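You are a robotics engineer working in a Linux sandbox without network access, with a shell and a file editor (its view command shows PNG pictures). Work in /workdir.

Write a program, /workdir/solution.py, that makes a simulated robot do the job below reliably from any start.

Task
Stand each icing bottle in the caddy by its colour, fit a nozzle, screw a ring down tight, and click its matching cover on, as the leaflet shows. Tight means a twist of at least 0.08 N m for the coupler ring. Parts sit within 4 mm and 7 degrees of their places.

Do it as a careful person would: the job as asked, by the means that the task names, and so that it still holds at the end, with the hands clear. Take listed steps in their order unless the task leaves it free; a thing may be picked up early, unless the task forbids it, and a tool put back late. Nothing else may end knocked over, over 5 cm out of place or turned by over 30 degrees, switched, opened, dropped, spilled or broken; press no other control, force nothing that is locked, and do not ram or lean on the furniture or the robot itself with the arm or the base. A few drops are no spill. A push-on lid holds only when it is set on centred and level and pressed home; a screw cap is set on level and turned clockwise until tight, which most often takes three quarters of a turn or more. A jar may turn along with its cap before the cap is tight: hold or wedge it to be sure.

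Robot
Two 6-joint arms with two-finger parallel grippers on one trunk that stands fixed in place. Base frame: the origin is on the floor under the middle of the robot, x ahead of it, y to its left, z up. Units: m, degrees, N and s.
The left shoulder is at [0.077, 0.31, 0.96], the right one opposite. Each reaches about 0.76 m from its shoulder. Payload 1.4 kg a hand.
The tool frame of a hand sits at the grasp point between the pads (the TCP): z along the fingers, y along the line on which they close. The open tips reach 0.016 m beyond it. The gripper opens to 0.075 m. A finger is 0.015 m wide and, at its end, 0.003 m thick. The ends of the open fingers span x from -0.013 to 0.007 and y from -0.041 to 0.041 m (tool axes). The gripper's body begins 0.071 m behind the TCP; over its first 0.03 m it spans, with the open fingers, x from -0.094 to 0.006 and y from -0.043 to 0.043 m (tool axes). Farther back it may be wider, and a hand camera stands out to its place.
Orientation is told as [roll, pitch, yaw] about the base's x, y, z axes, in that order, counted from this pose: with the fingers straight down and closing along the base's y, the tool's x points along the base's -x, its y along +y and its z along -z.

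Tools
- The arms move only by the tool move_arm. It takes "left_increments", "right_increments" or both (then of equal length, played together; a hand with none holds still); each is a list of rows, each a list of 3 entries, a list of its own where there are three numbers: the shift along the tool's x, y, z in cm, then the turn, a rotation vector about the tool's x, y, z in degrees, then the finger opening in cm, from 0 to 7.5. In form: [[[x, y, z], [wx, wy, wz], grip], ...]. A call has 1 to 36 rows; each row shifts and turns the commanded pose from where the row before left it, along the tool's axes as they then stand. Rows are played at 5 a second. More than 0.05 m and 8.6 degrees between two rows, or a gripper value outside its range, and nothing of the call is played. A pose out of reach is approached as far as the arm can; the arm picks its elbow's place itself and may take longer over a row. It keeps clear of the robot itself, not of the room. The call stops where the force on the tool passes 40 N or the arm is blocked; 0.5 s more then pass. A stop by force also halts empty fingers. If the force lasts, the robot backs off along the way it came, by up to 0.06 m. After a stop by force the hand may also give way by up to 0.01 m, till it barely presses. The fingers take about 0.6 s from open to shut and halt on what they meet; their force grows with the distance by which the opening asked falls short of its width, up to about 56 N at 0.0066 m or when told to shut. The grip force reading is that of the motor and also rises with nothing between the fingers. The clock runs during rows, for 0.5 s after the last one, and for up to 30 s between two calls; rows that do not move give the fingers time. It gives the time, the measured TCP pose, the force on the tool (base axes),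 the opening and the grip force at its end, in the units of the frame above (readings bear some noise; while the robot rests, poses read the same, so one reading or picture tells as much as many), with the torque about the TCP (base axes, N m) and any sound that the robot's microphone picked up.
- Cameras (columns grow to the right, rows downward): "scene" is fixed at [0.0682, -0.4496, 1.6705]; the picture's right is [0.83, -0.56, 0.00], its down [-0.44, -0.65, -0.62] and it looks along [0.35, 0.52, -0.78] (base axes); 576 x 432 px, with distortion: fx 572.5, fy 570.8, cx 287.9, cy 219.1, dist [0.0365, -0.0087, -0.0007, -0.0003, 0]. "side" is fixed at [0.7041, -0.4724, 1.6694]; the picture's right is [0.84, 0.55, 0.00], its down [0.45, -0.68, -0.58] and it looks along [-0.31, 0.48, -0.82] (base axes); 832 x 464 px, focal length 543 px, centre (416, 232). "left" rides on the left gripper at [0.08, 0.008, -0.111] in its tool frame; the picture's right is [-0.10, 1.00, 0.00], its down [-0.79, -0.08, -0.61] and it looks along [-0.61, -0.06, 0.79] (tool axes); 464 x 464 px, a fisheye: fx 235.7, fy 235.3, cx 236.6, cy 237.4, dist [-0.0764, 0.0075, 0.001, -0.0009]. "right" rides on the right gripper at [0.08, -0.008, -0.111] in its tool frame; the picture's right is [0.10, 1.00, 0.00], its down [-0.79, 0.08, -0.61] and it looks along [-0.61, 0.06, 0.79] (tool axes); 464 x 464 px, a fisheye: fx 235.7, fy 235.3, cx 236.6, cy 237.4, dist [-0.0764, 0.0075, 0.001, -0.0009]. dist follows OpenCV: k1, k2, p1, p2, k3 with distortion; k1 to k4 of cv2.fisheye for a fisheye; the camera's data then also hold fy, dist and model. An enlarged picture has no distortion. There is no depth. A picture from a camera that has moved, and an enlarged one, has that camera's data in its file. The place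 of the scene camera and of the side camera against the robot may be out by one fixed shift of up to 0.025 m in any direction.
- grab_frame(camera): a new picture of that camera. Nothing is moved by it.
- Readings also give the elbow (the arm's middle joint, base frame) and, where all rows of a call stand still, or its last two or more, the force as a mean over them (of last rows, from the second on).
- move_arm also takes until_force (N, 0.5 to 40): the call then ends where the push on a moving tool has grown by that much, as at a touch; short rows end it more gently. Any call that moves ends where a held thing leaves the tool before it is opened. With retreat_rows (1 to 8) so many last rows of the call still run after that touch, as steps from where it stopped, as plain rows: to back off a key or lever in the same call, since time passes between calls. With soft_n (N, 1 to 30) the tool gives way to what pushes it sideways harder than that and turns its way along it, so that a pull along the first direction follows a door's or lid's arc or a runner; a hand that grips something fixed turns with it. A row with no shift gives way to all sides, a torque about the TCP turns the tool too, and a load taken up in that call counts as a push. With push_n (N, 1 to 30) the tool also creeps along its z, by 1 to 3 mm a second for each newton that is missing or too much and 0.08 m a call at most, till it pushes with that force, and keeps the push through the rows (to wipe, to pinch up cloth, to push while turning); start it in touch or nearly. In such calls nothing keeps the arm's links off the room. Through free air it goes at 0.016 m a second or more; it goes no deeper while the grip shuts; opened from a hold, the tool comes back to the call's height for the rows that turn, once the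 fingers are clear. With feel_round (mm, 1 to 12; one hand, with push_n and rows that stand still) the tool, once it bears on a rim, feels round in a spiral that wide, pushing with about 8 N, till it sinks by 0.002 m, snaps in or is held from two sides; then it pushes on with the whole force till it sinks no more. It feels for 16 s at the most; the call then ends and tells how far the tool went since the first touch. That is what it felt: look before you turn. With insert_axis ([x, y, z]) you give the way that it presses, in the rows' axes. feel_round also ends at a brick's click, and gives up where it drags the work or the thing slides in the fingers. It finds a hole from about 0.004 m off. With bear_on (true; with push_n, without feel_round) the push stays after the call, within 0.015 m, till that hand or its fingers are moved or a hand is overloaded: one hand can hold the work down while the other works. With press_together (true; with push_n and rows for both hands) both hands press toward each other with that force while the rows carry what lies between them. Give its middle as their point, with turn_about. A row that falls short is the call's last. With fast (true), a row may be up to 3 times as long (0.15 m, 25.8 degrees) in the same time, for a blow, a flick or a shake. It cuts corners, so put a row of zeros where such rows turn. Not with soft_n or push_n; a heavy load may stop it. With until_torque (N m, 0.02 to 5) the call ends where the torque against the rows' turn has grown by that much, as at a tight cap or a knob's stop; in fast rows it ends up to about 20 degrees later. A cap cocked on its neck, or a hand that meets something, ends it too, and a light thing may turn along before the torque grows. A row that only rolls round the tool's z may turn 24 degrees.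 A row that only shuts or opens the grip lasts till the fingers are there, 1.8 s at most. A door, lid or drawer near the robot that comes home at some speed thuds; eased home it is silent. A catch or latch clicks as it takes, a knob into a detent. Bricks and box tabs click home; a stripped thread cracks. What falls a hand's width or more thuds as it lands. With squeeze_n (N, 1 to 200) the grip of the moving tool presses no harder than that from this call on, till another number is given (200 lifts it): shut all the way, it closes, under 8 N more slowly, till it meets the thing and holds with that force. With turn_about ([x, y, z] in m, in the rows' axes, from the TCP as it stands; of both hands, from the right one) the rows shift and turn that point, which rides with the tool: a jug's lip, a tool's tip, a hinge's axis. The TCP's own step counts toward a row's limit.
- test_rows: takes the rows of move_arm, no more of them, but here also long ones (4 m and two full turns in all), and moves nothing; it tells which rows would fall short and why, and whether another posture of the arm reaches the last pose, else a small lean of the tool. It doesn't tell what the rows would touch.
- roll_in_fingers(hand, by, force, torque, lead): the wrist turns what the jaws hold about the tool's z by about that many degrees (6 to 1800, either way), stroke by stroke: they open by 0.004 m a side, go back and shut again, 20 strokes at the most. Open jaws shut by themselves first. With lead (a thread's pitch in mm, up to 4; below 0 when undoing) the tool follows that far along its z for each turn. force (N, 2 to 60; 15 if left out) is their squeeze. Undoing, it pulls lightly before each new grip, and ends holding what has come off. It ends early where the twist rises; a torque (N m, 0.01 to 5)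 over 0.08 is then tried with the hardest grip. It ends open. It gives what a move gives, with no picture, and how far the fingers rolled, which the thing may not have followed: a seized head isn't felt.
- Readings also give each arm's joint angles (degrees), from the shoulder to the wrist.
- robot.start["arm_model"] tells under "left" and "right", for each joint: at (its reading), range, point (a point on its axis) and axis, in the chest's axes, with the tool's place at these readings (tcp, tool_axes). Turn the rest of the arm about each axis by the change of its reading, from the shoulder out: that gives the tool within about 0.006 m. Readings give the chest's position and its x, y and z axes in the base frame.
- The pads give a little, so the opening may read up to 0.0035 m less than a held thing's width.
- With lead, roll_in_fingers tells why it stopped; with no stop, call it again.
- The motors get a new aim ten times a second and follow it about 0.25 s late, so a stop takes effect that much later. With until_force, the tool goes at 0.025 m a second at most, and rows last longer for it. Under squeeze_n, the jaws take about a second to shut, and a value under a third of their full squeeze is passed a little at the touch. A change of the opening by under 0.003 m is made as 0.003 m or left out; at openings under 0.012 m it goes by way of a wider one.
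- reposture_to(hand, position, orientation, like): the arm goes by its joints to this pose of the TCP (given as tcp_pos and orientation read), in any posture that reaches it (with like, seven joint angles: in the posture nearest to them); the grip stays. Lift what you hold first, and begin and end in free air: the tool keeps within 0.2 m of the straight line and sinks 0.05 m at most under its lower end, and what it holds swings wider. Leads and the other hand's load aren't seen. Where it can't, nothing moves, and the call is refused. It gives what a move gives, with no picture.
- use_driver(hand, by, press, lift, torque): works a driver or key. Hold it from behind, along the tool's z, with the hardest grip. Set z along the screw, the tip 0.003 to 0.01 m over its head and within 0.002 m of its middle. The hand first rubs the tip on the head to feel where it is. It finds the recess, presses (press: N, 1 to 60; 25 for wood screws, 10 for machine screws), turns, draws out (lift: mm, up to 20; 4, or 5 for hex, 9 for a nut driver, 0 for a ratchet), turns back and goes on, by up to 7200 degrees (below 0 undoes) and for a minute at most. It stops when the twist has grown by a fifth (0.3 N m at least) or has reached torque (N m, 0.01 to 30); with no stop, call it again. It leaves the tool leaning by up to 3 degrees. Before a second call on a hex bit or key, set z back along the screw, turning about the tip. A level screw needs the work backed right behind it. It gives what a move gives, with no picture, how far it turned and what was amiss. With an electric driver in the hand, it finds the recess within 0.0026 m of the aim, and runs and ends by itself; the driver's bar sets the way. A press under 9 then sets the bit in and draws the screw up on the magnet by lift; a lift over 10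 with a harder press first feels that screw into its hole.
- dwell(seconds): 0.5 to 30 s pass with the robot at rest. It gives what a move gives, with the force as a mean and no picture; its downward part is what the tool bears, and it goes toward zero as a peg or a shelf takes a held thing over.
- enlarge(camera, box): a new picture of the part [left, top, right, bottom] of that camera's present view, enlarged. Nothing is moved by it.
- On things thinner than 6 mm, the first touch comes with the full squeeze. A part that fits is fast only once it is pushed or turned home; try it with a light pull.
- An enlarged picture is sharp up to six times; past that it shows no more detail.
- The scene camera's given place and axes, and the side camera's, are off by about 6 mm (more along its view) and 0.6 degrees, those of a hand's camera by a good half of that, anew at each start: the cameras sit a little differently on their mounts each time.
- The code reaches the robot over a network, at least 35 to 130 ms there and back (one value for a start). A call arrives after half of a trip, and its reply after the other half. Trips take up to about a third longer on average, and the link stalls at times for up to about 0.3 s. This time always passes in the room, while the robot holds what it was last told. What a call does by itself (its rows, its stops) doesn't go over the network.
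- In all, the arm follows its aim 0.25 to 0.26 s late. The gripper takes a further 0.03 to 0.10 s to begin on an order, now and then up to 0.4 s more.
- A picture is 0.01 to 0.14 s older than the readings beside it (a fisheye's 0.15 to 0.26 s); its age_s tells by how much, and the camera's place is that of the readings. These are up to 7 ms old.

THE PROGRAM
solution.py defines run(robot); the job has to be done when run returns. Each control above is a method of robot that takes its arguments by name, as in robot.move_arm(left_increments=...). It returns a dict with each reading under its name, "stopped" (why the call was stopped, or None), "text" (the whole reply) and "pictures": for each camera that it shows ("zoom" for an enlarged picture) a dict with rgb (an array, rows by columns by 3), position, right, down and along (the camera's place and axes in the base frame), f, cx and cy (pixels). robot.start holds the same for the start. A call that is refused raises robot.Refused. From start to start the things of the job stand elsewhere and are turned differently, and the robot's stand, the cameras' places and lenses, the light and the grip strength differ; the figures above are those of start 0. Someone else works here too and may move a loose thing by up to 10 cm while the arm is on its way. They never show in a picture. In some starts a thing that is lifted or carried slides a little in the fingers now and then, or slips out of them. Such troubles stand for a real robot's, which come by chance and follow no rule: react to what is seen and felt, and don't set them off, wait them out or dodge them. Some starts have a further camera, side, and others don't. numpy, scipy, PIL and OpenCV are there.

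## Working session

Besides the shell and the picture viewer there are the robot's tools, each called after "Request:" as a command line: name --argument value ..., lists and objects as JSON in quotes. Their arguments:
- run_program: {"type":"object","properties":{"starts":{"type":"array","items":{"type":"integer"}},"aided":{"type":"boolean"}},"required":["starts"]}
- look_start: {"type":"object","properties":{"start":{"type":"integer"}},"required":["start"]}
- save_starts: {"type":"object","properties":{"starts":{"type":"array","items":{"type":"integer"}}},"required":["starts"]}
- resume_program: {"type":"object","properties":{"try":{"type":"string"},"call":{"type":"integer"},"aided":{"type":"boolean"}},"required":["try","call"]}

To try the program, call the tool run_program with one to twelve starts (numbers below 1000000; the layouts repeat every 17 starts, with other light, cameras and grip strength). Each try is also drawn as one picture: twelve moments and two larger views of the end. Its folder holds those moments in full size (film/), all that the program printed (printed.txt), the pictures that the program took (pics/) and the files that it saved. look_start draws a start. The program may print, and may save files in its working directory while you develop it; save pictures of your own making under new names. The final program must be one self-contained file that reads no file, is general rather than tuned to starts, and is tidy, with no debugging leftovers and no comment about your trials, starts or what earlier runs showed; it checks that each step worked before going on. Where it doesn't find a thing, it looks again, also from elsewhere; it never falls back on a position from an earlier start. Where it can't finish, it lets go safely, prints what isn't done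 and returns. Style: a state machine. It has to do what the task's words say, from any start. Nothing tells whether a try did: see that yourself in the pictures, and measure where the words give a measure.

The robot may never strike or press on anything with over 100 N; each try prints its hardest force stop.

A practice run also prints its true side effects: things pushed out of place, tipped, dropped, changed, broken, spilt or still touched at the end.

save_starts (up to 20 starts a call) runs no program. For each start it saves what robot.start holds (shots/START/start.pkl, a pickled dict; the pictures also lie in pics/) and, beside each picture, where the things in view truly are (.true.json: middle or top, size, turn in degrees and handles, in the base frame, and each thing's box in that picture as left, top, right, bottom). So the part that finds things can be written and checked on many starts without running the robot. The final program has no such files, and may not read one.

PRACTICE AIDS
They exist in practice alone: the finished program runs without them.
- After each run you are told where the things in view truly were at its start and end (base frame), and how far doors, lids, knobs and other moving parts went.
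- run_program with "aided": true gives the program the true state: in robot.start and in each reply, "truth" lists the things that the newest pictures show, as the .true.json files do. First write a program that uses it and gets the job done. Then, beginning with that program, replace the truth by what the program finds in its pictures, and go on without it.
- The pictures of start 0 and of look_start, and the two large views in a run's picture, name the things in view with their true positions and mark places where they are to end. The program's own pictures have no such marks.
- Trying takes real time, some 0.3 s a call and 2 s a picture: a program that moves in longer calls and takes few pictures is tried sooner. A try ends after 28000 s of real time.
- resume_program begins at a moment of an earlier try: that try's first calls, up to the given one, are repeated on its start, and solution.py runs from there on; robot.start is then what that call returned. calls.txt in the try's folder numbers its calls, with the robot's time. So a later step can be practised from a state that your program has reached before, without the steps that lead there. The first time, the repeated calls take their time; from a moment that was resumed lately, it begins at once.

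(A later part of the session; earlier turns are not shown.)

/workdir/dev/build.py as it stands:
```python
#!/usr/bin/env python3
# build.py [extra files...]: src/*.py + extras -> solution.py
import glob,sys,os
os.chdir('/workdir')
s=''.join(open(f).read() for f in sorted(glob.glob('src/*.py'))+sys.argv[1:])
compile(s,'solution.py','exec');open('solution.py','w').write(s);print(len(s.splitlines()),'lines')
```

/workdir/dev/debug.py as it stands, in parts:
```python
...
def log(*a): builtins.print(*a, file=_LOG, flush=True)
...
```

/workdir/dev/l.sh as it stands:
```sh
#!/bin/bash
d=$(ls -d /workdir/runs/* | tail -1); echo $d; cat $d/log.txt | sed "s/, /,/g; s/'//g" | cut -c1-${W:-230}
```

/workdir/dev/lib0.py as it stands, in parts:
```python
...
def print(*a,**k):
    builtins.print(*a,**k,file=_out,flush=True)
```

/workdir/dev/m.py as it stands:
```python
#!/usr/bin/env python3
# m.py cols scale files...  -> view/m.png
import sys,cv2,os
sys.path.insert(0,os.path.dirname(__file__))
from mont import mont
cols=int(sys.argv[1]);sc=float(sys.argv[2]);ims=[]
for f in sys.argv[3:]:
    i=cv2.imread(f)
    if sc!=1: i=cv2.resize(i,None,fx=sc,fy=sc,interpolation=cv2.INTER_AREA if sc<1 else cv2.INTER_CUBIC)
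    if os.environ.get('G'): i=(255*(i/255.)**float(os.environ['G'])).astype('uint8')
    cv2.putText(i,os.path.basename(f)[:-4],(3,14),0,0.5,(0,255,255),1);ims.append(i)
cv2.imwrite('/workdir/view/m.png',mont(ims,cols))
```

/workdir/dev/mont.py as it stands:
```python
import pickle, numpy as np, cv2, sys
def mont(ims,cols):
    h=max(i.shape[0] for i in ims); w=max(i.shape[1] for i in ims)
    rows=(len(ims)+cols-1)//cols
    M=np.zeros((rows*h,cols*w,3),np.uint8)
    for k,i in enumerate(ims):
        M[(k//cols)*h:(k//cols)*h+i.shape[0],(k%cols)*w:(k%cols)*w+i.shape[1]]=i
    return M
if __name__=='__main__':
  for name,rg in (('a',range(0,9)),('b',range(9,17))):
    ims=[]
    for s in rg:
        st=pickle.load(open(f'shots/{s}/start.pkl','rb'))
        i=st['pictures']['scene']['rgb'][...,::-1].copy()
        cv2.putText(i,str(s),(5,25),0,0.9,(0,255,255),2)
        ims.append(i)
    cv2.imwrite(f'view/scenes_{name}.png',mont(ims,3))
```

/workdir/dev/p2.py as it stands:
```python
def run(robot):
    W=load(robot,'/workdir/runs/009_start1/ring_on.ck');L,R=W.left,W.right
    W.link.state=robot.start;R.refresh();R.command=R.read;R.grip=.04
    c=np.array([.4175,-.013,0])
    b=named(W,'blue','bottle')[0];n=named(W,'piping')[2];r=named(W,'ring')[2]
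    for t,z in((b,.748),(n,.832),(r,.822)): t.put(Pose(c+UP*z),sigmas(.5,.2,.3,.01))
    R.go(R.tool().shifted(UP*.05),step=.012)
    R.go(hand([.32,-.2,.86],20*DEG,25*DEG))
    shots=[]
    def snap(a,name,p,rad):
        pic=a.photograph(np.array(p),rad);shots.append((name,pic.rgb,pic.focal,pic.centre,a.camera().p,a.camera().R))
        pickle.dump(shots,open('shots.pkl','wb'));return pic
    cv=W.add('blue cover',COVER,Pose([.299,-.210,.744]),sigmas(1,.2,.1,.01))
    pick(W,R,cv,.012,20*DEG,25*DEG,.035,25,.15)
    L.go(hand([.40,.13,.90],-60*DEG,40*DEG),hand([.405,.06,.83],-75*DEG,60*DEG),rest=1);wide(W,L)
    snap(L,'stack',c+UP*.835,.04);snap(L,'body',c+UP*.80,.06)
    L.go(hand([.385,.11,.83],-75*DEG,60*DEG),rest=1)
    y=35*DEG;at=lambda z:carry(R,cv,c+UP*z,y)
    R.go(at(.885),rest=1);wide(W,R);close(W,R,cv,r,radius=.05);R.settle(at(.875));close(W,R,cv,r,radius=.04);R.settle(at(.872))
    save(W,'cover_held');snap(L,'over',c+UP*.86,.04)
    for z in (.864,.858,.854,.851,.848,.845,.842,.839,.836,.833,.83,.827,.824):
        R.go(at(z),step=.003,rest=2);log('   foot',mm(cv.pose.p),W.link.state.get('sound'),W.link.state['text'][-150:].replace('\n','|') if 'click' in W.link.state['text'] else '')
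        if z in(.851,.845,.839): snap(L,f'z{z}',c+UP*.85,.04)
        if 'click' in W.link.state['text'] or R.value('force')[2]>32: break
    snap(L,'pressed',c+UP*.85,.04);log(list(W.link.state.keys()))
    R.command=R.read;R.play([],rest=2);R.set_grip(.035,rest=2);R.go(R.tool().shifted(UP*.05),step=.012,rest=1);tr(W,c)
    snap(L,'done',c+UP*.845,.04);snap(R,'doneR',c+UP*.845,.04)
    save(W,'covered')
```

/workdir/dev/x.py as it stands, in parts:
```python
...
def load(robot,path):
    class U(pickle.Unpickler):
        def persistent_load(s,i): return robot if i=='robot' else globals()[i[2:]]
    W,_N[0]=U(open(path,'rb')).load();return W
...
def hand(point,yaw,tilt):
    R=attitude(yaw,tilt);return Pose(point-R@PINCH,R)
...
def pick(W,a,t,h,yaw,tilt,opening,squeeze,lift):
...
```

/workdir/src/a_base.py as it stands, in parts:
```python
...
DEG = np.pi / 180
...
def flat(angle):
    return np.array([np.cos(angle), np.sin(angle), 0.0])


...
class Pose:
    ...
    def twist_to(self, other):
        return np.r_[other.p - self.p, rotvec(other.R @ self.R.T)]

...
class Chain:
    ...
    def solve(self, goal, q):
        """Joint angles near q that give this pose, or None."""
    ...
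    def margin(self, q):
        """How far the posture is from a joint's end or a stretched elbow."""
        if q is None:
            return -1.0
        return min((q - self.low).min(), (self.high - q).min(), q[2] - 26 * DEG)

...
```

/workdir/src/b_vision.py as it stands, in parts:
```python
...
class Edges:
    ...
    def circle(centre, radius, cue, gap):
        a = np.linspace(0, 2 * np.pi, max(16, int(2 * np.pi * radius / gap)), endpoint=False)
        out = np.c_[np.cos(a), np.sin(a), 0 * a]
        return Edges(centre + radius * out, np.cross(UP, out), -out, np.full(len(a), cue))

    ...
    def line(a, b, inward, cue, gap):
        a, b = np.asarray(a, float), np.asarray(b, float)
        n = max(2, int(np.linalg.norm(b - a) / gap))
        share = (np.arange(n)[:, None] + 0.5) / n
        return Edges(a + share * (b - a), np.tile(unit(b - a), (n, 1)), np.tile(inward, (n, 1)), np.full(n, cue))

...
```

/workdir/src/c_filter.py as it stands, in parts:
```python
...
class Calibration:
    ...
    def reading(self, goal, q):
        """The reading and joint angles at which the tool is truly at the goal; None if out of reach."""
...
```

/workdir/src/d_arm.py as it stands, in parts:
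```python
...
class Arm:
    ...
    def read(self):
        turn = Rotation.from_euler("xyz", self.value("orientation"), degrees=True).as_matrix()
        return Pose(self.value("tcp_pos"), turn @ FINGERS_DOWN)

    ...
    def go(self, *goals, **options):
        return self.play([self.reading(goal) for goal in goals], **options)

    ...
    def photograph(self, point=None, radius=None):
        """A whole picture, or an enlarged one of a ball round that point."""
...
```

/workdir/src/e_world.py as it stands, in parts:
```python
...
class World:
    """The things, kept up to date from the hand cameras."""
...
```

Request:
resume_program --try "011_start1" --call 343 --aided true

```text
start 1: the program crashed; ended at 465 s after 0 calls; force stops 0; side effects: none; picture: runs/013_start1/film.png
truly, at the start (base frame, m): bottle caddy middle [0.421, 0.087, 0.754], turned -91.0 degrees; pink icing bottle middle [0.246, 0.415, 0.787], turned 135.0 degrees; piping nozzle middle [0.27, -0.102, 0.76], turned -102.0 degrees; yellow icing bottle middle [0.312, 0.24, 0.787], turned 68.0 degrees; piping nozzle middle [0.32, -0.113, 0.76], turned -102.0 degrees; green icing bottle middle [0.209, 0.348, 0.787], turned 68.0 degrees; piping nozzle middle [0.37, -0.123, 0.76], turned -102.0 degrees; blue icing bottle middle [0.379, 0.396, 0.787], turned -51.0 degrees; piping nozzle middle [0.42, -0.134, 0.76], turned -102.0 degrees; coupler ring middle [0.26, -0.151, 0.752], turned -102.0 degrees; pink nozzle cover middle [0.349, -0.221, 0.754], turned -102.0 degrees; coupler ring middle [0.309, -0.161, 0.752], turned -102.0 degrees; yellow nozzle cover middle [0.249, -0.199, 0.754], turned -102.0 degrees; coupler ring middle [0.359, -0.172, 0.752], turned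 -102.0 degrees; green nozzle cover middle [0.398, -0.232, 0.754], turned -102.0 degrees; coupler ring middle [0.409, -0.183, 0.752], turned -102.0 degrees
truly, at the end (base frame, m): bottle caddy middle [0.421, 0.088, 0.754], turned -91.0 degrees; pink icing bottle middle [0.246, 0.415, 0.787], turned 135.0 degrees; piping nozzle middle [0.27, -0.102, 0.76], turned -102.0 degrees; yellow icing bottle middle [0.312, 0.24, 0.787], turned 68.0 degrees; piping nozzle middle [0.32, -0.113, 0.76], turned -102.0 degrees; green icing bottle middle [0.209, 0.348, 0.787], turned 68.0 degrees; piping nozzle middle [0.418, -0.012, 0.848], turned 3.0 degrees; blue icing bottle middle [0.418, -0.013, 0.795], turned -3.0 degrees; piping nozzle middle [0.42, -0.134, 0.76], turned -102.0 degrees; coupler ring middle [0.26, -0.151, 0.752], turned -102.0 degrees; pink nozzle cover middle [0.349, -0.221, 0.754], turned -102.0 degrees; coupler ring middle [0.309, -0.161, 0.752], turned -102.0 degrees; yellow nozzle cover middle [0.249, -0.199, 0.754], turned -102.0 degrees; coupler ring middle [0.418, -0.013, 0.83], turned -173.0 degrees; green nozzle cover middle [0.398, -0.232, 0.754], turned -102.0 degrees; coupler ring middle [0.409, -0.183, 0.752], turned -102.0 degrees
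Traceback (most recent call last):
  File "solution.py", line 892, in run
    R.go(R.tool().shifted(UP*.05),step=.012)
    ~~~~^^^^^^^^^^^^^^^^^^^^^^^^^^^^^^^^^^^^
  File "solution.py", line 723, in go
    return self.play([self.reading(goal) for goal in goals], **options)
                      ~~~~~~~~~~~~^^^^^^
  File "solution.py", line 719, in reading
    raise Trouble(f"a pose is out of the {self.side} arm's reach")
<run_path>.Trouble: a pose is out of the right arm's reach
```

```bash
cd /workdir; W=330 dev/l.sh | grep -v hidden | tail -58 | grep -v "see#.*\(BOTTLE\|CADDY\)"; python3 -c "
import pickle,cv2,glob
d=sorted(glob.glob('runs/*'))[-1]
for s in pickle.load(open(d+'/shots.pkl','rb')): cv2.imwrite('view/s_%s.png'%s[0],s[1][...,::-1]);print(s[0],end=' ')"
```

```text
/workdir/runs/013_start1Traceback (most recent call last):
  File "<string>", line 4, in <module>
    for s in pickle.load(open(d+'/shots.pkl','rb')): cv2.imwrite('view/s_%s.png'%s[0],s[1][...,::-1]);print(s[0],end=' ')
                         ~~~~^^^^^^^^^^^^^^^^^^^^^
FileNotFoundError: [Errno 2] No such file or directory: 'runs/013_start1/shots.pkl'
```

```bash
cd /workdir; sed -i 's/R.go(R.tool().shifted(UP\*.05),step=.012)$/R.go(hand(c+UP*.845,60*DEG,8*DEG),hand(c+UP*.885,50*DEG,20*DEG),step=.012)/' dev/p2.py; dev/build.py dev/debug.py dev/x.py dev/p2.py
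```

```text
913 lines
```

Request:
resume_program --try "011_start1" --call 343 --aided true

```text
start 1: the program ran to its end; ended at 532 s after 67 calls; force stops 0; side effects: none; picture: runs/014_start1/film.png
truly, at the start (base frame, m): bottle caddy middle [0.421, 0.087, 0.754], turned -91.0 degrees; pink icing bottle middle [0.246, 0.415, 0.787], turned 135.0 degrees; piping nozzle middle [0.27, -0.102, 0.76], turned -102.0 degrees; yellow icing bottle middle [0.312, 0.24, 0.787], turned 68.0 degrees; piping nozzle middle [0.32, -0.113, 0.76], turned -102.0 degrees; green icing bottle middle [0.209, 0.348, 0.787], turned 68.0 degrees; piping nozzle middle [0.37, -0.123, 0.76], turned -102.0 degrees; blue icing bottle middle [0.379, 0.396, 0.787], turned -51.0 degrees; piping nozzle middle [0.42, -0.134, 0.76], turned -102.0 degrees; coupler ring middle [0.26, -0.151, 0.752], turned -102.0 degrees; pink nozzle cover middle [0.349, -0.221, 0.754], turned -102.0 degrees; coupler ring middle [0.309, -0.161, 0.752], turned -102.0 degrees; yellow nozzle cover middle [0.249, -0.199, 0.754], turned -102.0 degrees; coupler ring middle [0.359, -0.172, 0.752], turned -102.0 degrees; green nozzle cover middle [0.398, -0.232, 0.754], turned -102.0 degrees; coupler ring middle [0.409, -0.183, 0.752], turned -102.0 degrees
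truly, at the end (base frame, m): bottle caddy middle [0.421, 0.087, 0.754], turned -91.0 degrees; pink icing bottle middle [0.246, 0.415, 0.787], turned 135.0 degrees; piping nozzle middle [0.27, -0.102, 0.76], turned -102.0 degrees; yellow icing bottle middle [0.312, 0.24, 0.787], turned 68.0 degrees; piping nozzle middle [0.32, -0.113, 0.76], turned -102.0 degrees; green icing bottle middle [0.209, 0.348, 0.787], turned 68.0 degrees; piping nozzle middle [0.419, -0.011, 0.848], turned 1.0 degrees; blue icing bottle middle [0.419, -0.011, 0.795], turned -5.0 degrees; piping nozzle middle [0.42, -0.134, 0.76], turned -102.0 degrees; coupler ring middle [0.26, -0.151, 0.752], turned -102.0 degrees; pink nozzle cover middle [0.349, -0.221, 0.754], turned -102.0 degrees; coupler ring middle [0.309, -0.161, 0.752], turned -102.0 degrees; yellow nozzle cover middle [0.249, -0.199, 0.754], turned -102.0 degrees; coupler ring middle [0.419, -0.011, 0.83], turned -175.0 degrees; green nozzle cover middle [0.398, -0.232, 0.754], turned -102.0 degrees; coupler ring middle [0.409, -0.183, 0.752], turned -102.0 degrees
```

```bash
cd /workdir; W=330 dev/l.sh | grep -v hidden | grep -v "see#.*\(BOTTLE\|CADDY\)" | tail -42; python3 -c "
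import pickle,cv2,glob
d=sorted(glob.glob('runs/*'))[-1]
for s in pickle.load(open(d+'/shots.pkl','rb')): cv2.imwrite('view/s_%s.png'%s[0],s[1][...,::-1]);print(s[0],end=' ')"
```

```text
#163 t502.5 r n1  [412.6,-15.0,921.4] F [3.7,2.2,2.6] T [-0.01,0.08,-0.01] o 0.0 11.6  
#164 t503.4 r n1  [412.2,-15.9,920.6] F [5.6,4.5,0.8] T [-0.06,0.07,0.03] o 0.0 11.9  
#165 t504.4 r n1  [414.5,-14.7,922.4] F [-6.3,-5.4,-1.9] T [0.04,-0.01,-0.02] o 0.0 11.6  
   see#166 COVER q0.25 sh1.00 n189 d [-0.1,0.4,-2.5] [2.0,0.4,-0.0] at [419.4,-10.9,874.1] lean 2.2 REJECT
   see#166 RING q0.23 sh0.67 n205 d [1.8,1.1,0.3] [-0.0,-0.1,-0.1] at [419.3,-11.9,822.3] lean 0.1 REJECT
#167 t505.6 r n1  [412.2,-16.9,917.4] F [4.9,4.1,2.2] T [-0.06,0.08,0.02] o 0.0 11.8  
#168 t506.4 r n1  [413.3,-16.0,918.9] F [-4.4,-3.3,-3.1] T [0.0,-0.02,-0.03] o 0.0 12.0  
#169 t507.2 r n1  [413.5,-16.1,918.1] F [-7.1,-4.8,-2.5] T [0.03,-0.09,0.02] o 0.0 12.1  
#170 t508.1 r n1  [412.8,-15.4,917.9] F [1.3,0.8,1.7] T [0.0,-0.01,0.03] o 0.0 12.2  
CHECKPOINT cover_held 170
#172 t509.9 r n5  [415.3,-18.8,912.0] F [0.1,0.5,2.9] T [0.0,0.04,0.0] o 0.0 11.7  
   foot [420.0,-15.9,866.2] None 
#173 t511.6 r n5  [414.7,-18.5,906.8] F [-0.7,-0.1,2.6] T [-0.03,0.06,-0.01] o 0.0 11.7  
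   foot [419.4,-15.6,861.0] None 
#174 t513.0 r n4  [415.2,-18.2,903.8] F [-0.7,0.1,2.7] T [-0.07,0.04,-0.04] o 0.0 11.9  
   foot [419.9,-15.3,858.0] None 
#175 t514.4 r n4  [415.5,-19.0,900.5] F [1.0,1.8,1.2] T [-0.04,0.02,-0.04] o 0.0 12.2  
   foot [420.2,-16.3,854.7] None 
#177 t516.0 r n4  [415.2,-18.5,897.0] F [-1.2,0.3,1.6] T [-0.07,0.03,-0.07] o 0.0 12.2  
   foot [420.0,-15.7,851.2] None 
#178 t517.4 r n4  [415.7,-18.2,894.0] F [0.2,-0.1,0.4] T [-0.04,0.03,-0.06] o 0.0 12.2  
   foot [420.4,-15.4,848.1] None 
#180 t519.0 r n4  [415.3,-18.9,890.0] F [1.1,1.1,1.9] T [-0.07,0.04,-0.08] o 0.0 12.2  
   foot [419.9,-16.2,844.2] None 
#181 t520.4 r n4  [415.3,-17.5,887.7] F [-0.1,1.0,2.8] T [-0.05,0.02,-0.03] o 0.0 11.8  
   foot [420.1,-14.7,841.9] None 
#183 t522.0 r n4  [415.5,-19.1,884.4] F [-0.7,0.1,2.0] T [-0.03,0.04,-0.08] o 0.0 11.7  
   foot [420.2,-16.3,838.6] None 
#184 t523.4 r n4  [415.5,-19.1,881.3] F [0.0,0.0,1.4] T [-0.04,0.04,-0.02] o 0.0 12.1  
   foot [420.3,-16.2,835.5] None 
#185 t524.8 r n4  [416.1,-18.2,879.0] F [2.0,2.0,3.2] T [-0.01,0.04,-0.05] o 0.0 12.3  
   foot [421.1,-15.3,833.2] None 
#186 t526.3 r n4  [419.1,-15.9,878.6] F [0.8,1.7,7.7] T [0.0,0.0,-0.04] o 0.0 12.3  
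   foot [424.7,-12.4,832.9] None 
#187 t527.7 r n4  [422.5,-13.5,878.7] F [1.8,1.6,9.0] T [0.04,0.02,-0.05] o 0.0 12.0  
   foot [428.8,-9.5,833.2] None 
[stopped,text,clock,left_tcp_pos,left_orientation,left_force,left_mean force,left_wrist_torque,left_opening,left_gripper_force,left_joint angles,left_elbow,right_tcp_pos,right_orientation,right_force,right_mean force,right_wrist_torque,right_opening,right_gripper_force,right_joint angles,right_elbow,"right joints allow a turn ab
#189 t528.9 r n2  [422.5,-13.5,878.7] F [1.2,1.0,7.2] T [0.02,0.0,-0.05] o 0.0 11.7  
#190 t530.1 r n2  [423.9,-13.7,879.1] F [-0.4,-0.4,6.8] T [0.02,-0.01,-0.03] o 35.2 0.1  
#191 t532.0 r n6  [419.7,-17.9,918.7] F [1.3,0.7,-1.1] T [-0.01,-0.09,-0.01] o 35.2 0.1  
   T caddy [421,87] z740 y-91 t0 | nozzle [419,-11] z832 y1 t0 | bottle [419,-11] z748 y-5 t0 | ring [419,-11] z822 y-175 t0 REL 170.0
CHECKPOINT covered 194
stack body over z0.851 z0.845 z0.839 pressed done doneR 
```

```bash
cd /workdir; W=250 dev/l.sh | grep -v hidden | head -24 | grep -v "n1 "; ls runs/014_start1/dbg; G=0.8 dev/m.py 3 0.7 $(ls runs/014_start1/dbg/* | head -3) view/s_stack.png view/s_body.png view/s_doneR.png
```

```text
/workdir/runs/014_start1
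#128 t467.1 r n6  [414.8,-16.2,892.8] F [6.4,5.4,0.2] T [-0.05,0.01,0.06] o 40.0 0.1  
#129 t469.3 r n8  [315.5,-201.2,869.7] F [4.7,2.6,0.1] T [-0.01,0.0,-0.01] o 40.0 0.0  
#130 t470.4 r n2  [296.3,-212.6,834.8] F [-0.3,0.8,2.3] T [-0.03,0.07,-0.04] o 34.8 0.1  
#131 t471.7 r n3  [293.0,-212.2,793.9] F [-0.5,0.4,2.1] T [-0.01,0.08,0.0] o 34.8 0.1  
   see#132 COVER q0.59 sh1.00 n219 d [-0.1,0.9,-0.1] [0.2,-0.0,0.0] at [298.9,-209.0,743.9] lean 0.3 
#138 t477.1 r n3  [293.2,-211.5,791.0] F [1.1,-0.1,2.2] T [-0.04,0.07,0.02] o 34.8 0.0  ["right hand out of reach,approached as far as the arm can: row 1 (row 1: the arm would meet the robots body; short by 0.003 m and 0.0 degrees)"]
   see#144 COVER q0.57 sh1.00 n220 d [0.0,-0.2,0.6] [0.2,0.0,0.0] at [298.9,-209.7,744.6] lean 0.2 
#150 t488.6 r n4 {squeeze_n: 25} [293.5,-211.2,789.8] F [0.7,0.1,-0.5] T [0.01,0.01,0.01] o 0.0 11.6  
0132.jpg
0144.jpg
0152.jpg
0154.jpg
0159.jpg
0160.jpg
0166.jpg
```

View /workdir/view/m.png

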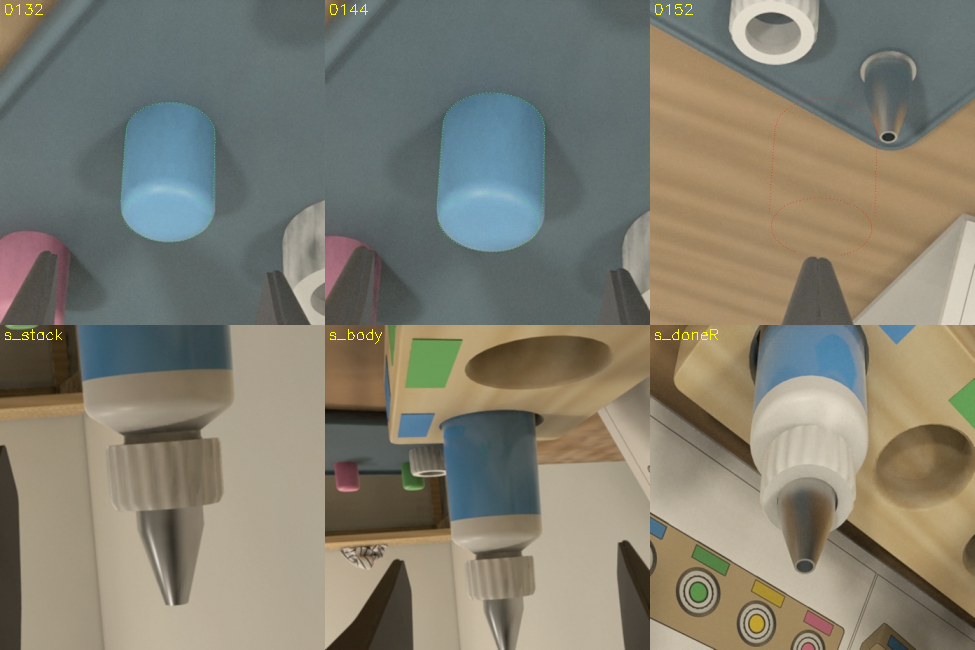

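```bash
cd /workdir
python3 - <<'E'
s=open('dev/p2.py').read()
s=s.replace("    shots=[]\n","""    shots=[]
    def test(p):
        tw=R.command.twist_to(p);Rm=R.command.R
        return W.link.robot.test_rows(right_increments=[[(Rm.T@tw[:3]*100).tolist(),(Rm.T@tw[3:]/DEG).tolist(),4]])
    r_=test(hand([.293,-.211,.755],20*DEG,25*DEG));log('TEST',{k:v for k,v in r_.items() if k!='truth'})
    r_=test(hand([.393,-.211,.755],20*DEG,25*DEG));log('TEST',{k:v for k,v in r_.items() if k!='truth'})
    for az,z,dy in((0,.755,0),(30,.755,0),(-20,.755,0),(0,.755,50),(0,.79,0),(0,.88,0)):
        for d in (.15,.19,.23,.27,.31,.35):
            o=''
            for tl in(-20,-10,0,10,20,30,40):
                p=hand(np.array([.06,-.3,z])+d*flat(az*DEG),(az+dy)*DEG,tl*DEG);t=test(p)['text']
                m=R.chain.margin(R.chain.solve(p,R.q))
                o+=('B' if 'body' in t else 'x' if 'short by' in t else '.')+('!' if m<0 else ' ')
            log('MAP',az,z,dy,d,o)
""")
s=s.replace("pick(W,R,cv,.012,20*DEG,25*DEG","pick(W,R,cv,.012,20*DEG,14*DEG").replace("R.go(hand([.32,-.2,.86],20*DEG,25*DEG))","R.go(hand([.32,-.2,.86],20*DEG,14*DEG));R.command=R.read")
s=s.replace("    snap(L,'stack'","    snap(L,'stack'").replace("    L.go(hand([.40,.13,.90]","    L.go(hand([.40,.33,.90],10*DEG,30*DEG),hand([.31,.33,.88],-85*DEG,40*DEG),hand([.31,.32,.835],-85*DEG,58*DEG),rest=1) if 0 else None\n    L.go(hand([.40,.13,.90]")
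s=s.replace("log(list(W.link.state.keys()))","")
open('dev/p2.py','w').write(s)
E
dev/build.py dev/debug.py dev/x.py dev/p2.py
```

```text
927 lines
```

Request:
resume_program --try "011_start1" --call 343 --aided true

```text
start 1: the program ran to its end; ended at 559 s after 319 calls; force stops 0; side effects: none; picture: runs/015_start1/film.png
truly, at the start (base frame, m): bottle caddy middle [0.421, 0.087, 0.754], turned -91.0 degrees; pink icing bottle middle [0.246, 0.415, 0.787], turned 135.0 degrees; piping nozzle middle [0.27, -0.102, 0.76], turned -102.0 degrees; yellow icing bottle middle [0.312, 0.24, 0.787], turned 68.0 degrees; piping nozzle middle [0.32, -0.113, 0.76], turned -102.0 degrees; green icing bottle middle [0.209, 0.348, 0.787], turned 68.0 degrees; piping nozzle middle [0.37, -0.123, 0.76], turned -102.0 degrees; blue icing bottle middle [0.379, 0.396, 0.787], turned -51.0 degrees; piping nozzle middle [0.42, -0.134, 0.76], turned -102.0 degrees; coupler ring middle [0.26, -0.151, 0.752], turned -102.0 degrees; pink nozzle cover middle [0.349, -0.221, 0.754], turned -102.0 degrees; coupler ring middle [0.309, -0.161, 0.752], turned -102.0 degrees; yellow nozzle cover middle [0.249, -0.199, 0.754], turned -102.0 degrees; coupler ring middle [0.359, -0.172, 0.752], turned -102.0 degrees; green nozzle cover middle [0.398, -0.232, 0.754], turned -102.0 degrees; coupler ring middle [0.409, -0.183, 0.752], turned -102.0 degrees
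truly, at the end (base frame, m): bottle caddy middle [0.421, 0.088, 0.754], turned -91.0 degrees; pink icing bottle middle [0.246, 0.415, 0.787], turned 135.0 degrees; piping nozzle middle [0.27, -0.102, 0.76], turned -102.0 degrees; yellow icing bottle middle [0.312, 0.24, 0.787], turned 68.0 degrees; piping nozzle middle [0.32, -0.113, 0.76], turned -102.0 degrees; green icing bottle middle [0.209, 0.348, 0.787], turned 68.0 degrees; piping nozzle middle [0.42, -0.011, 0.848], turned 4.0 degrees; blue icing bottle middle [0.42, -0.011, 0.795], turned -3.0 degrees; piping nozzle middle [0.42, -0.134, 0.76], turned -102.0 degrees; coupler ring middle [0.26, -0.151, 0.752], turned -102.0 degrees; pink nozzle cover middle [0.349, -0.221, 0.754], turned -102.0 degrees; coupler ring middle [0.309, -0.161, 0.752], turned -102.0 degrees; yellow nozzle cover middle [0.249, -0.199, 0.754], turned -102.0 degrees; coupler ring middle [0.42, -0.011, 0.83], turned -173.0 degrees; green nozzle cover middle [0.398, -0.232, 0.754], turned -102.0 degrees; coupler ring middle [0.409, -0.183, 0.752], turned -102.0 degrees
```

```bash
cd /workdir; W=700 dev/l.sh | grep -E "TEST"; dev/l.sh | grep MAP | cut -c5- | paste - - - ; W=330 dev/l.sh | grep -A40 "CHECKPOINT cover_held" | cut -c1-200; python3 -c "
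import pickle,cv2,glob
d=sorted(glob.glob('runs/*'))[-1]
for s in pickle.load(open(d+'/shots.pkl','rb')): cv2.imwrite('view/s_%s.png'%s[0],s[1][...,::-1]);print(s[0],end=' ')"
```

```text
TEST {stopped: None,text: "right hand would fall short: row 1 (row 1: the arm would meet the robots body; short by 0.022 m and 3.0 degrees; no clear posture reaches the last pose from here; it does with the tool turned by [-5.0,14.0,0.0] degrees about the base axes)",right hand would fall short: "row 1 (row 1: the arm would meet the robots body; short by 0.022 m and 3.0 degrees; no clear posture reaches the last pose from here; it does with the tool turned by [-5.0,14.0,0.0] degrees about the base axes)",pictures: {}}
TEST {stopped: None,text: every row is in reach,every row is in reach: ,pictures: {}}
0 0.755 0 0.15 . . . B B B!B!	0 0.755 0 0.19 . . . B B B B!	0 0.755 0 0.23 . . . . B B B!
0 0.755 0 0.27 . . . . . . . 	0 0.755 0 0.31 . . . . . . . 	0 0.755 0 0.35 . . . . . . . 
30 0.755 0 0.15 . . . B B B!B!	30 0.755 0 0.19 . . . B B B B!	30 0.755 0 0.23 . . . . B B B!
30 0.755 0 0.27 . . . . . B B 	30 0.755 0 0.31 . . . . . . . 	30 0.755 0 0.35 . . . . . . . 
-20 0.755 0 0.15 . . . B B B!B!	-20 0.755 0 0.19 . . . B B B B!	-20 0.755 0 0.23 . . . . B B B!
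-20 0.755 0 0.27 . . . . . B B 	-20 0.755 0 0.31 . . . . . . . 	-20 0.755 0 0.35 . . . . . . . 
0 0.755 50 0.15 . . . B B B B 	0 0.755 50 0.19 . . . . B B B 	0 0.755 50 0.23 . . . . . . . 
0 0.755 50 0.27 . . . . . . . 	0 0.755 50 0.31 . . . . . . . 	0 0.755 50 0.35 . . . . . . . 
0 0.79 0 0.15 . . B B B B!B!	0 0.79 0 0.19 . . . . . B B!	0 0.79 0 0.23 . . . . . B B 
0 0.79 0 0.27 . . . . . . . 	0 0.79 0 0.31 . . . . . . . 	0 0.79 0 0.35 . . . . . . . 
0 0.88 0 0.15 . . B B B B B 	0 0.88 0 0.19 . . . . B B B 	0 0.88 0 0.23 . . . . . . . 
0 0.88 0 0.27 . . . . . . . 	0 0.88 0 0.31 . . . . . . . 	0 0.88 0 0.35 x!. . . . . . 
CHECKPOINT cover_held 168
#170 t538.8 r n6  [416.9,-14.9,887.2] F [1.5,0.8,1.1] T [-0.02,0.03,0.05] o 16.3 20.8  
   foot [420.2,-12.5,863.2] None 
#171 t540.2 r n4  [416.7,-15.8,880.9] F [-1.5,0.3,2.0] T [0.0,0.04,0.03] o 16.3 20.8  
   foot [420.0,-13.4,856.9] None 
#172 t541.6 r n4  [416.5,-16.2,876.4] F [-0.2,-0.4,2.0] T [0.03,0.05,0.07] o 16.3 21.3  
   foot [419.8,-13.8,852.4] None 
#173 t542.9 r n3  [416.2,-16.0,874.5] F [5.6,3.6,5.8] T [0.03,0.04,0.01] o 16.3 21.4  
   foot [419.6,-13.6,850.6] None 
#175 t544.2 r n3  [417.0,-16.2,874.1] F [4.3,4.8,9.0] T [0.02,0.03,-0.01] o 16.3 20.4  
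   foot [420.4,-13.7,850.1] None 
#176 t545.5 r n3  [417.0,-15.8,873.5] F [1.3,0.6,11.5] T [0.0,-0.01,0.0] o 16.3 20.9  
   foot [420.5,-13.4,849.5] None 
#178 t546.8 r n3  [416.6,-15.8,872.1] F [0.3,0.7,13.9] T [0.07,-0.04,0.02] o 16.3 20.3  [heard: snap]
   foot [420.1,-13.3,848.1] None 
#179 t548.0 r n3  [417.6,-15.5,871.2] F [-4.4,-3.0,15.0] T [0.08,-0.07,0.01] o 16.3 20.7  
   foot [421.1,-13.0,847.2] None 
#181 t549.4 r n3  [418.1,-14.6,869.0] F [0.4,0.0,19.6] T [0.12,-0.04,0.0] o 16.3 20.6  
   foot [421.7,-12.1,845.1] None 
#182 t550.7 r n3  [418.5,-14.4,867.5] F [-0.2,0.5,21.8] T [0.11,-0.07,0.03] o 16.3 20.5  
   foot [422.2,-11.8,843.6] None 
#183 t551.9 r n3  [419.0,-14.3,866.5] F [-1.8,-0.6,24.5] T [0.16,-0.09,0.01] o 16.3 21.0  
   foot [422.8,-11.8,842.7] None 
#184 t553.1 r n3  [419.4,-14.8,864.9] F [-4.0,-2.5,27.2] T [0.11,-0.1,-0.02] o 16.3 20.8  
   foot [423.2,-12.3,841.0] None 
#185 t554.4 r n3  [419.3,-15.6,861.8] F [-2.8,-0.8,26.8] T [0.16,-0.13,-0.03] o 16.3 21.2  
   foot [423.0,-13.0,837.9] None 
#187 t555.5 r n2  [419.5,-15.5,861.8] F [-1.9,-1.2,28.0] T [0.11,-0.09,-0.05] o 16.3 21.3  
#188 t556.8 r n2  [416.6,-17.6,846.8] F [-1.0,-0.9,1.8] T [-0.08,0.04,0.0] o 35.2 0.1  
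#189 t558.2 r n4  [416.0,-18.3,880.2] F [-3.0,-2.4,-1.8] T [0.04,-0.02,0.02] o 35.2 0.1  
   T caddy [421,88] z740 y-91 t0 | nozzle [420,-11] z832 y4 t0 | bottle [420,-11] z748 y-3 t0 | ring [420,-11] z822 y-173 t0 REL 170.0
CHECKPOINT covered 192
stack body over z0.851 z0.845 z0.839 pressed done doneR 
```

```bash
cd /workdir
cat > dev/rect.py <<'E'
import pickle,cv2,numpy as np,sys
sys.path.insert(0,'/workdir/dev')
from mont import mont
def rect(s,c,z0,z1,R=24,k=8):
    name,rgb,f,cen,cp,cR=s
    d=c-cp;d[2]=0;d/=np.linalg.norm(d);e=np.array([d[1],-d[0],0])
    r=np.arange(-R*k,R*k)/k;z=np.arange(z1*k,z0*k,-1)/k
    P=c+e*r[None,:,None]*1e-3+np.array([0,0,1e-3])*z[:,None,None]
    q=(P-cp)@cR;u=(q[...,:2]/q[...,2:]*f+cen).astype(np.float32)
    im=cv2.remap(rgb,u[...,0],u[...,1],cv2.INTER_CUBIC)[...,::-1].copy();im=(255*(im/255.)**.7).astype(np.uint8)
    for zz in range(z0,z1,5):
        y=(z1-zz)*k;cv2.line(im,(0,y),(25,y),(0,0,255),1);cv2.putText(im,str(zz),(26,y+4),0,.4,(0,0,255),1)
        for rr in range(-20,21,5): cv2.circle(im,((rr+R)*k,y),1,(0,0,255),-1)
    cv2.putText(im,name,(R*k*2-70,14),0,.5,(0,255,255),1)
    print(name,'cam elevation',np.degrees(np.arctan2(cp[2]-c[2]-(z0+z1)/2e3,np.linalg.norm((cp-c)[:2]))).round(1))
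    return im
if __name__=='__main__':
    S=pickle.load(open('/workdir/runs/015_start1/shots.pkl','rb'))
    cv2.imwrite('/workdir/view/m.png',mont([rect(s,np.array([.4185,-.012,.748]),50,130) for s in S if s[0] in('stack','z0.851','z0.845','done')],4))
E
python3 dev/rect.py
```

```text
stack cam elevation -4.3
z0.851 cam elevation -4.1
z0.845 cam elevation -4.1
done cam elevation -4.1
```

View /workdir/view/m.png

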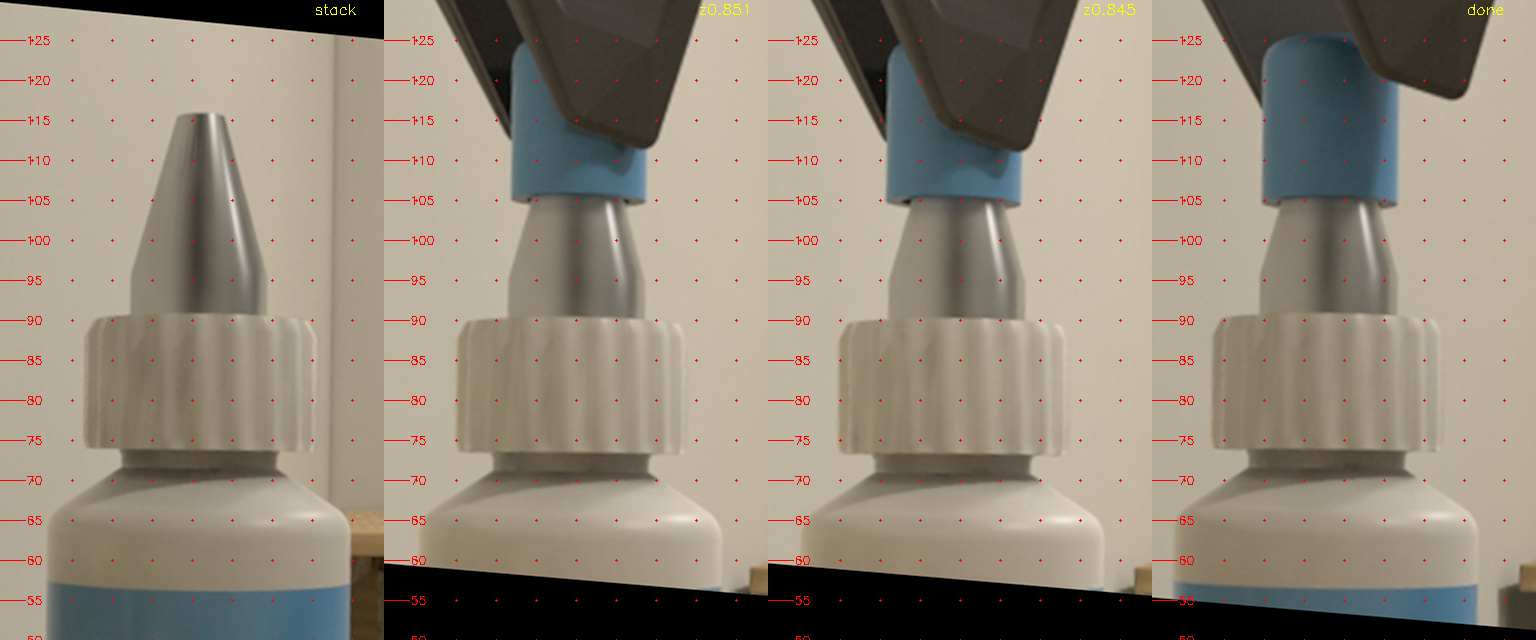

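```bash
cd /workdir
grep -h heard runs/0*/log.txt | cut -c1-150 | head; grep -A1 "push_n: 28, 'bear_on': True, 'until\|push_n': 28" runs/012_start1/log.txt | grep "^#" | cut -c1-150 | head -6
python3 - <<'E'
import pickle
for s in range(17):
    d=pickle.load(open(f'/workdir/shots/{s}/start.pkl','rb'));print(s,d['chest position'],d['left_tcp_pos'],d['right_tcp_pos'],list(d['pictures']),[p['rgb'].shape[:2] for k,p in d['pictures'].items() if k in('left','right')],round(d['pictures']['left']['f']))
E
cat > dev/p3.py <<'E'
def run(robot):
    W=World(robot);L,R=W.left,W.right;rec=[('start',None,robot.start)]
    def shot(a,*k):
        call=W.link.call
        def keep(c,**kw):
            r=call(c,**kw);rec.append((c,a.side,r));return r
        W.link.call=keep;a.photograph(*k);del W.link.call
    small=np.mean([t['centre'] for t in robot.start['truth'] if 'bottle' not in t['name']] or [[.45,-.2,.75]],0)
    for p,y,t in(([.30,.36,.96],5,22),([.29,.15,.95],-15,22),([.40,.22,.97],-5,30),([.27,.45,.96],0,5)):
        L.go(hand(p,y*DEG,t*DEG),rest=1,step=.045,turn=8*DEG)
        if t>5: shot(L)
    for p,y,t in(([.31,-.26,.95],5,22),([.28,-.11,.95],25,22),([.40,-.16,.96],10,30)):
        R.go(hand(p,y*DEG,t*DEG),rest=1,step=.045,turn=8*DEG);shot(R)
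        if y!=25:
            tt=[t['centre'] for t in rec[-1][2]['truth'] if 'ring' in t['name']]
            shot(R,np.mean(tt,0) if tt else small,.12)
    pickle.dump(rec,open('rec.pkl','wb'))
E
dev/build.py dev/debug.py dev/x.py dev/p3.py
```

```text
#178 t546.8 r n3  [416.6, -15.8, 872.1] F [0.3, 0.7, 13.9] T [0.07, -0.04, 0.02] o 16.3 20.3  ['heard: snap']
#175 t531.1 r n5 {'push_n': 28, 'bear_on': True} [415.9, -15.7, 838.8] F [0.0, 0.9, 23.8] T [0.37, 0.2, -0.07] o 27.8 55.7  
#176 t532.7 r n15 {'push_n': 28, 'bear_on': True, 'until_torque': 0.14} [418.1, -16.5, 841.9] F [6.5, 5.7, 9.2] T [0.07, 0.08, -0.02] o 27.4 55.5 stop
#184 t541.0 r n5 {'push_n': 28, 'bear_on': True} [415.9, -16.2, 837.8] F [0.5, 1.4, 25.1] T [0.35, 0.08, 0.01] o 27.8 55.9  
#185 t542.8 r n15 {'push_n': 28, 'bear_on': True, 'until_torque': 0.2} [417.9, -16.4, 841.7] F [6.6, 6.6, 9.0] T [0.06, 0.05, 0.0] o 27.8 55.5 stopped
#193 t551.1 r n5 {'push_n': 28, 'bear_on': True} [415.8, -14.6, 839.4] F [2.5, 1.8, 23.6] T [0.33, 0.13, -0.05] o 28.1 55.7  
#194 t555.9 r n15 {'push_n': 28, 'bear_on': True, 'until_torque': 0.3} [417.1, -16.8, 836.6] F [-0.6, -0.5, 27.7] T [-0.14, -0.33, 0.26] o 28.1 55.7  
0 [-0.0, -0.0001, 0.9601] [0.2695, 0.4489, 0.9619] [0.2512, -0.4765, 0.9641] ['scene', 'right', 'left', 'side'] [(464, 464), (464, 464)] 236
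1 [0.0, -0.0, 0.96] [0.3229, 0.083, 0.9637] [0.2963, -0.1539, 0.9934] ['scene', 'right', 'left', 'side'] [(464, 464), (464, 464)] 236
2 [0.0001, 0.0001, 0.9598] [0.321, 0.0924, 0.9633] [0.2545, -0.4676, 0.9619] ['scene', 'right', 'left', 'side'] [(464, 464), (464, 464)] 236
3 [-0.0001, -0.0, 0.96] [0.2627, 0.0797, 0.9866] [0.2309, -0.493, 0.9961] ['scene', 'right', 'left', 'side'] [(464, 464), (464, 464)] 236
4 [0.0001, -0.0, 0.9599] [0.2724, 0.0324, 0.9631] [0.3054, -0.2954, 1.0173] ['scene', 'right', 'left', 'side'] [(464, 464), (464, 464)] 236
5 [0.0001, 0.0003, 0.9602] [0.2435, 0.4808, 0.9625] [0.2751, -0.4417, 0.9604] ['scene', 'right', 'left', 'side'] [(464, 464), (464, 464)] 236
6 [-0.0, 0.0, 0.9599] [0.2993, 0.3962, 0.9611] [0.2051, -0.5151, 0.963] ['scene', 'right', 'left', 'side'] [(464, 464), (464, 464)] 236
7 [0.0001, 0.0, 0.96] [0.2677, 0.0531, 0.9879] [0.2302, -0.4924, 0.9929] ['scene', 'right', 'left', 'side'] [(464, 464), (464, 464)] 236
8 [-0.0, -0.0002, 0.96] [0.2741, -0.0053, 0.9634] [0.3497, -0.3013, 0.9635] ['scene', 'right', 'left', 'side'] [(464, 464), (464, 464)] 236
9 [-0.0, 0.0001, 0.96] [0.3058, 0.1383, 0.963] [0.2506, -0.4753, 0.9622] ['scene', 'right', 'left', 'side'] [(464, 464), (464, 464)] 236
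10 [-0.0, -0.0001, 0.9599] [0.3048, 0.1357, 0.9633] [0.2522, -0.4721, 0.9838] ['scene', 'right', 'left', 'side'] [(464, 464), (464, 464)] 236
11 [0.0001, -0.0001, 0.96] [0.3079, 0.127, 0.9852] [0.3655, -0.2065, 0.9633] ['scene', 'right', 'left', 'side'] [(464, 464), (464, 464)] 236
12 [-0.0, 0.0002, 0.96] [0.2624, 0.0797, 1.0063] [0.3489, -0.1848, 0.9634] ['scene', 'right', 'left', 'side'] [(464, 464), (464, 464)] 236
13 [-0.0, -0.0001, 0.9602] [0.2742, 0.0028, 0.9633] [0.2765, -0.3472, 0.9628] ['scene', 'right', 'left', 'side'] [(464, 464), (464, 464)] 236
14 [0.0, 0.0, 0.96] [0.3227, 0.0859, 0.9634] [0.3356, -0.2083, 0.9629] ['scene', 'right', 'left', 'side'] [(464, 464), (464, 464)] 236
15 [-0.0001, -0.0, 0.9602] [0.324, 0.0854, 0.9629] [0.2953, -0.1558, 1.022] ['scene', 'right', 'left', 'side'] [(464, 464), (464, 464)] 236
16 [0.0001, 0.0002, 0.9601] [0.2703, 0.0476, 0.9641] [0.3476, -0.1874, 0.9641] ['scene', 'right', 'left', 'side'] [(464, 464), (464, 464)] 236
902 lines
```

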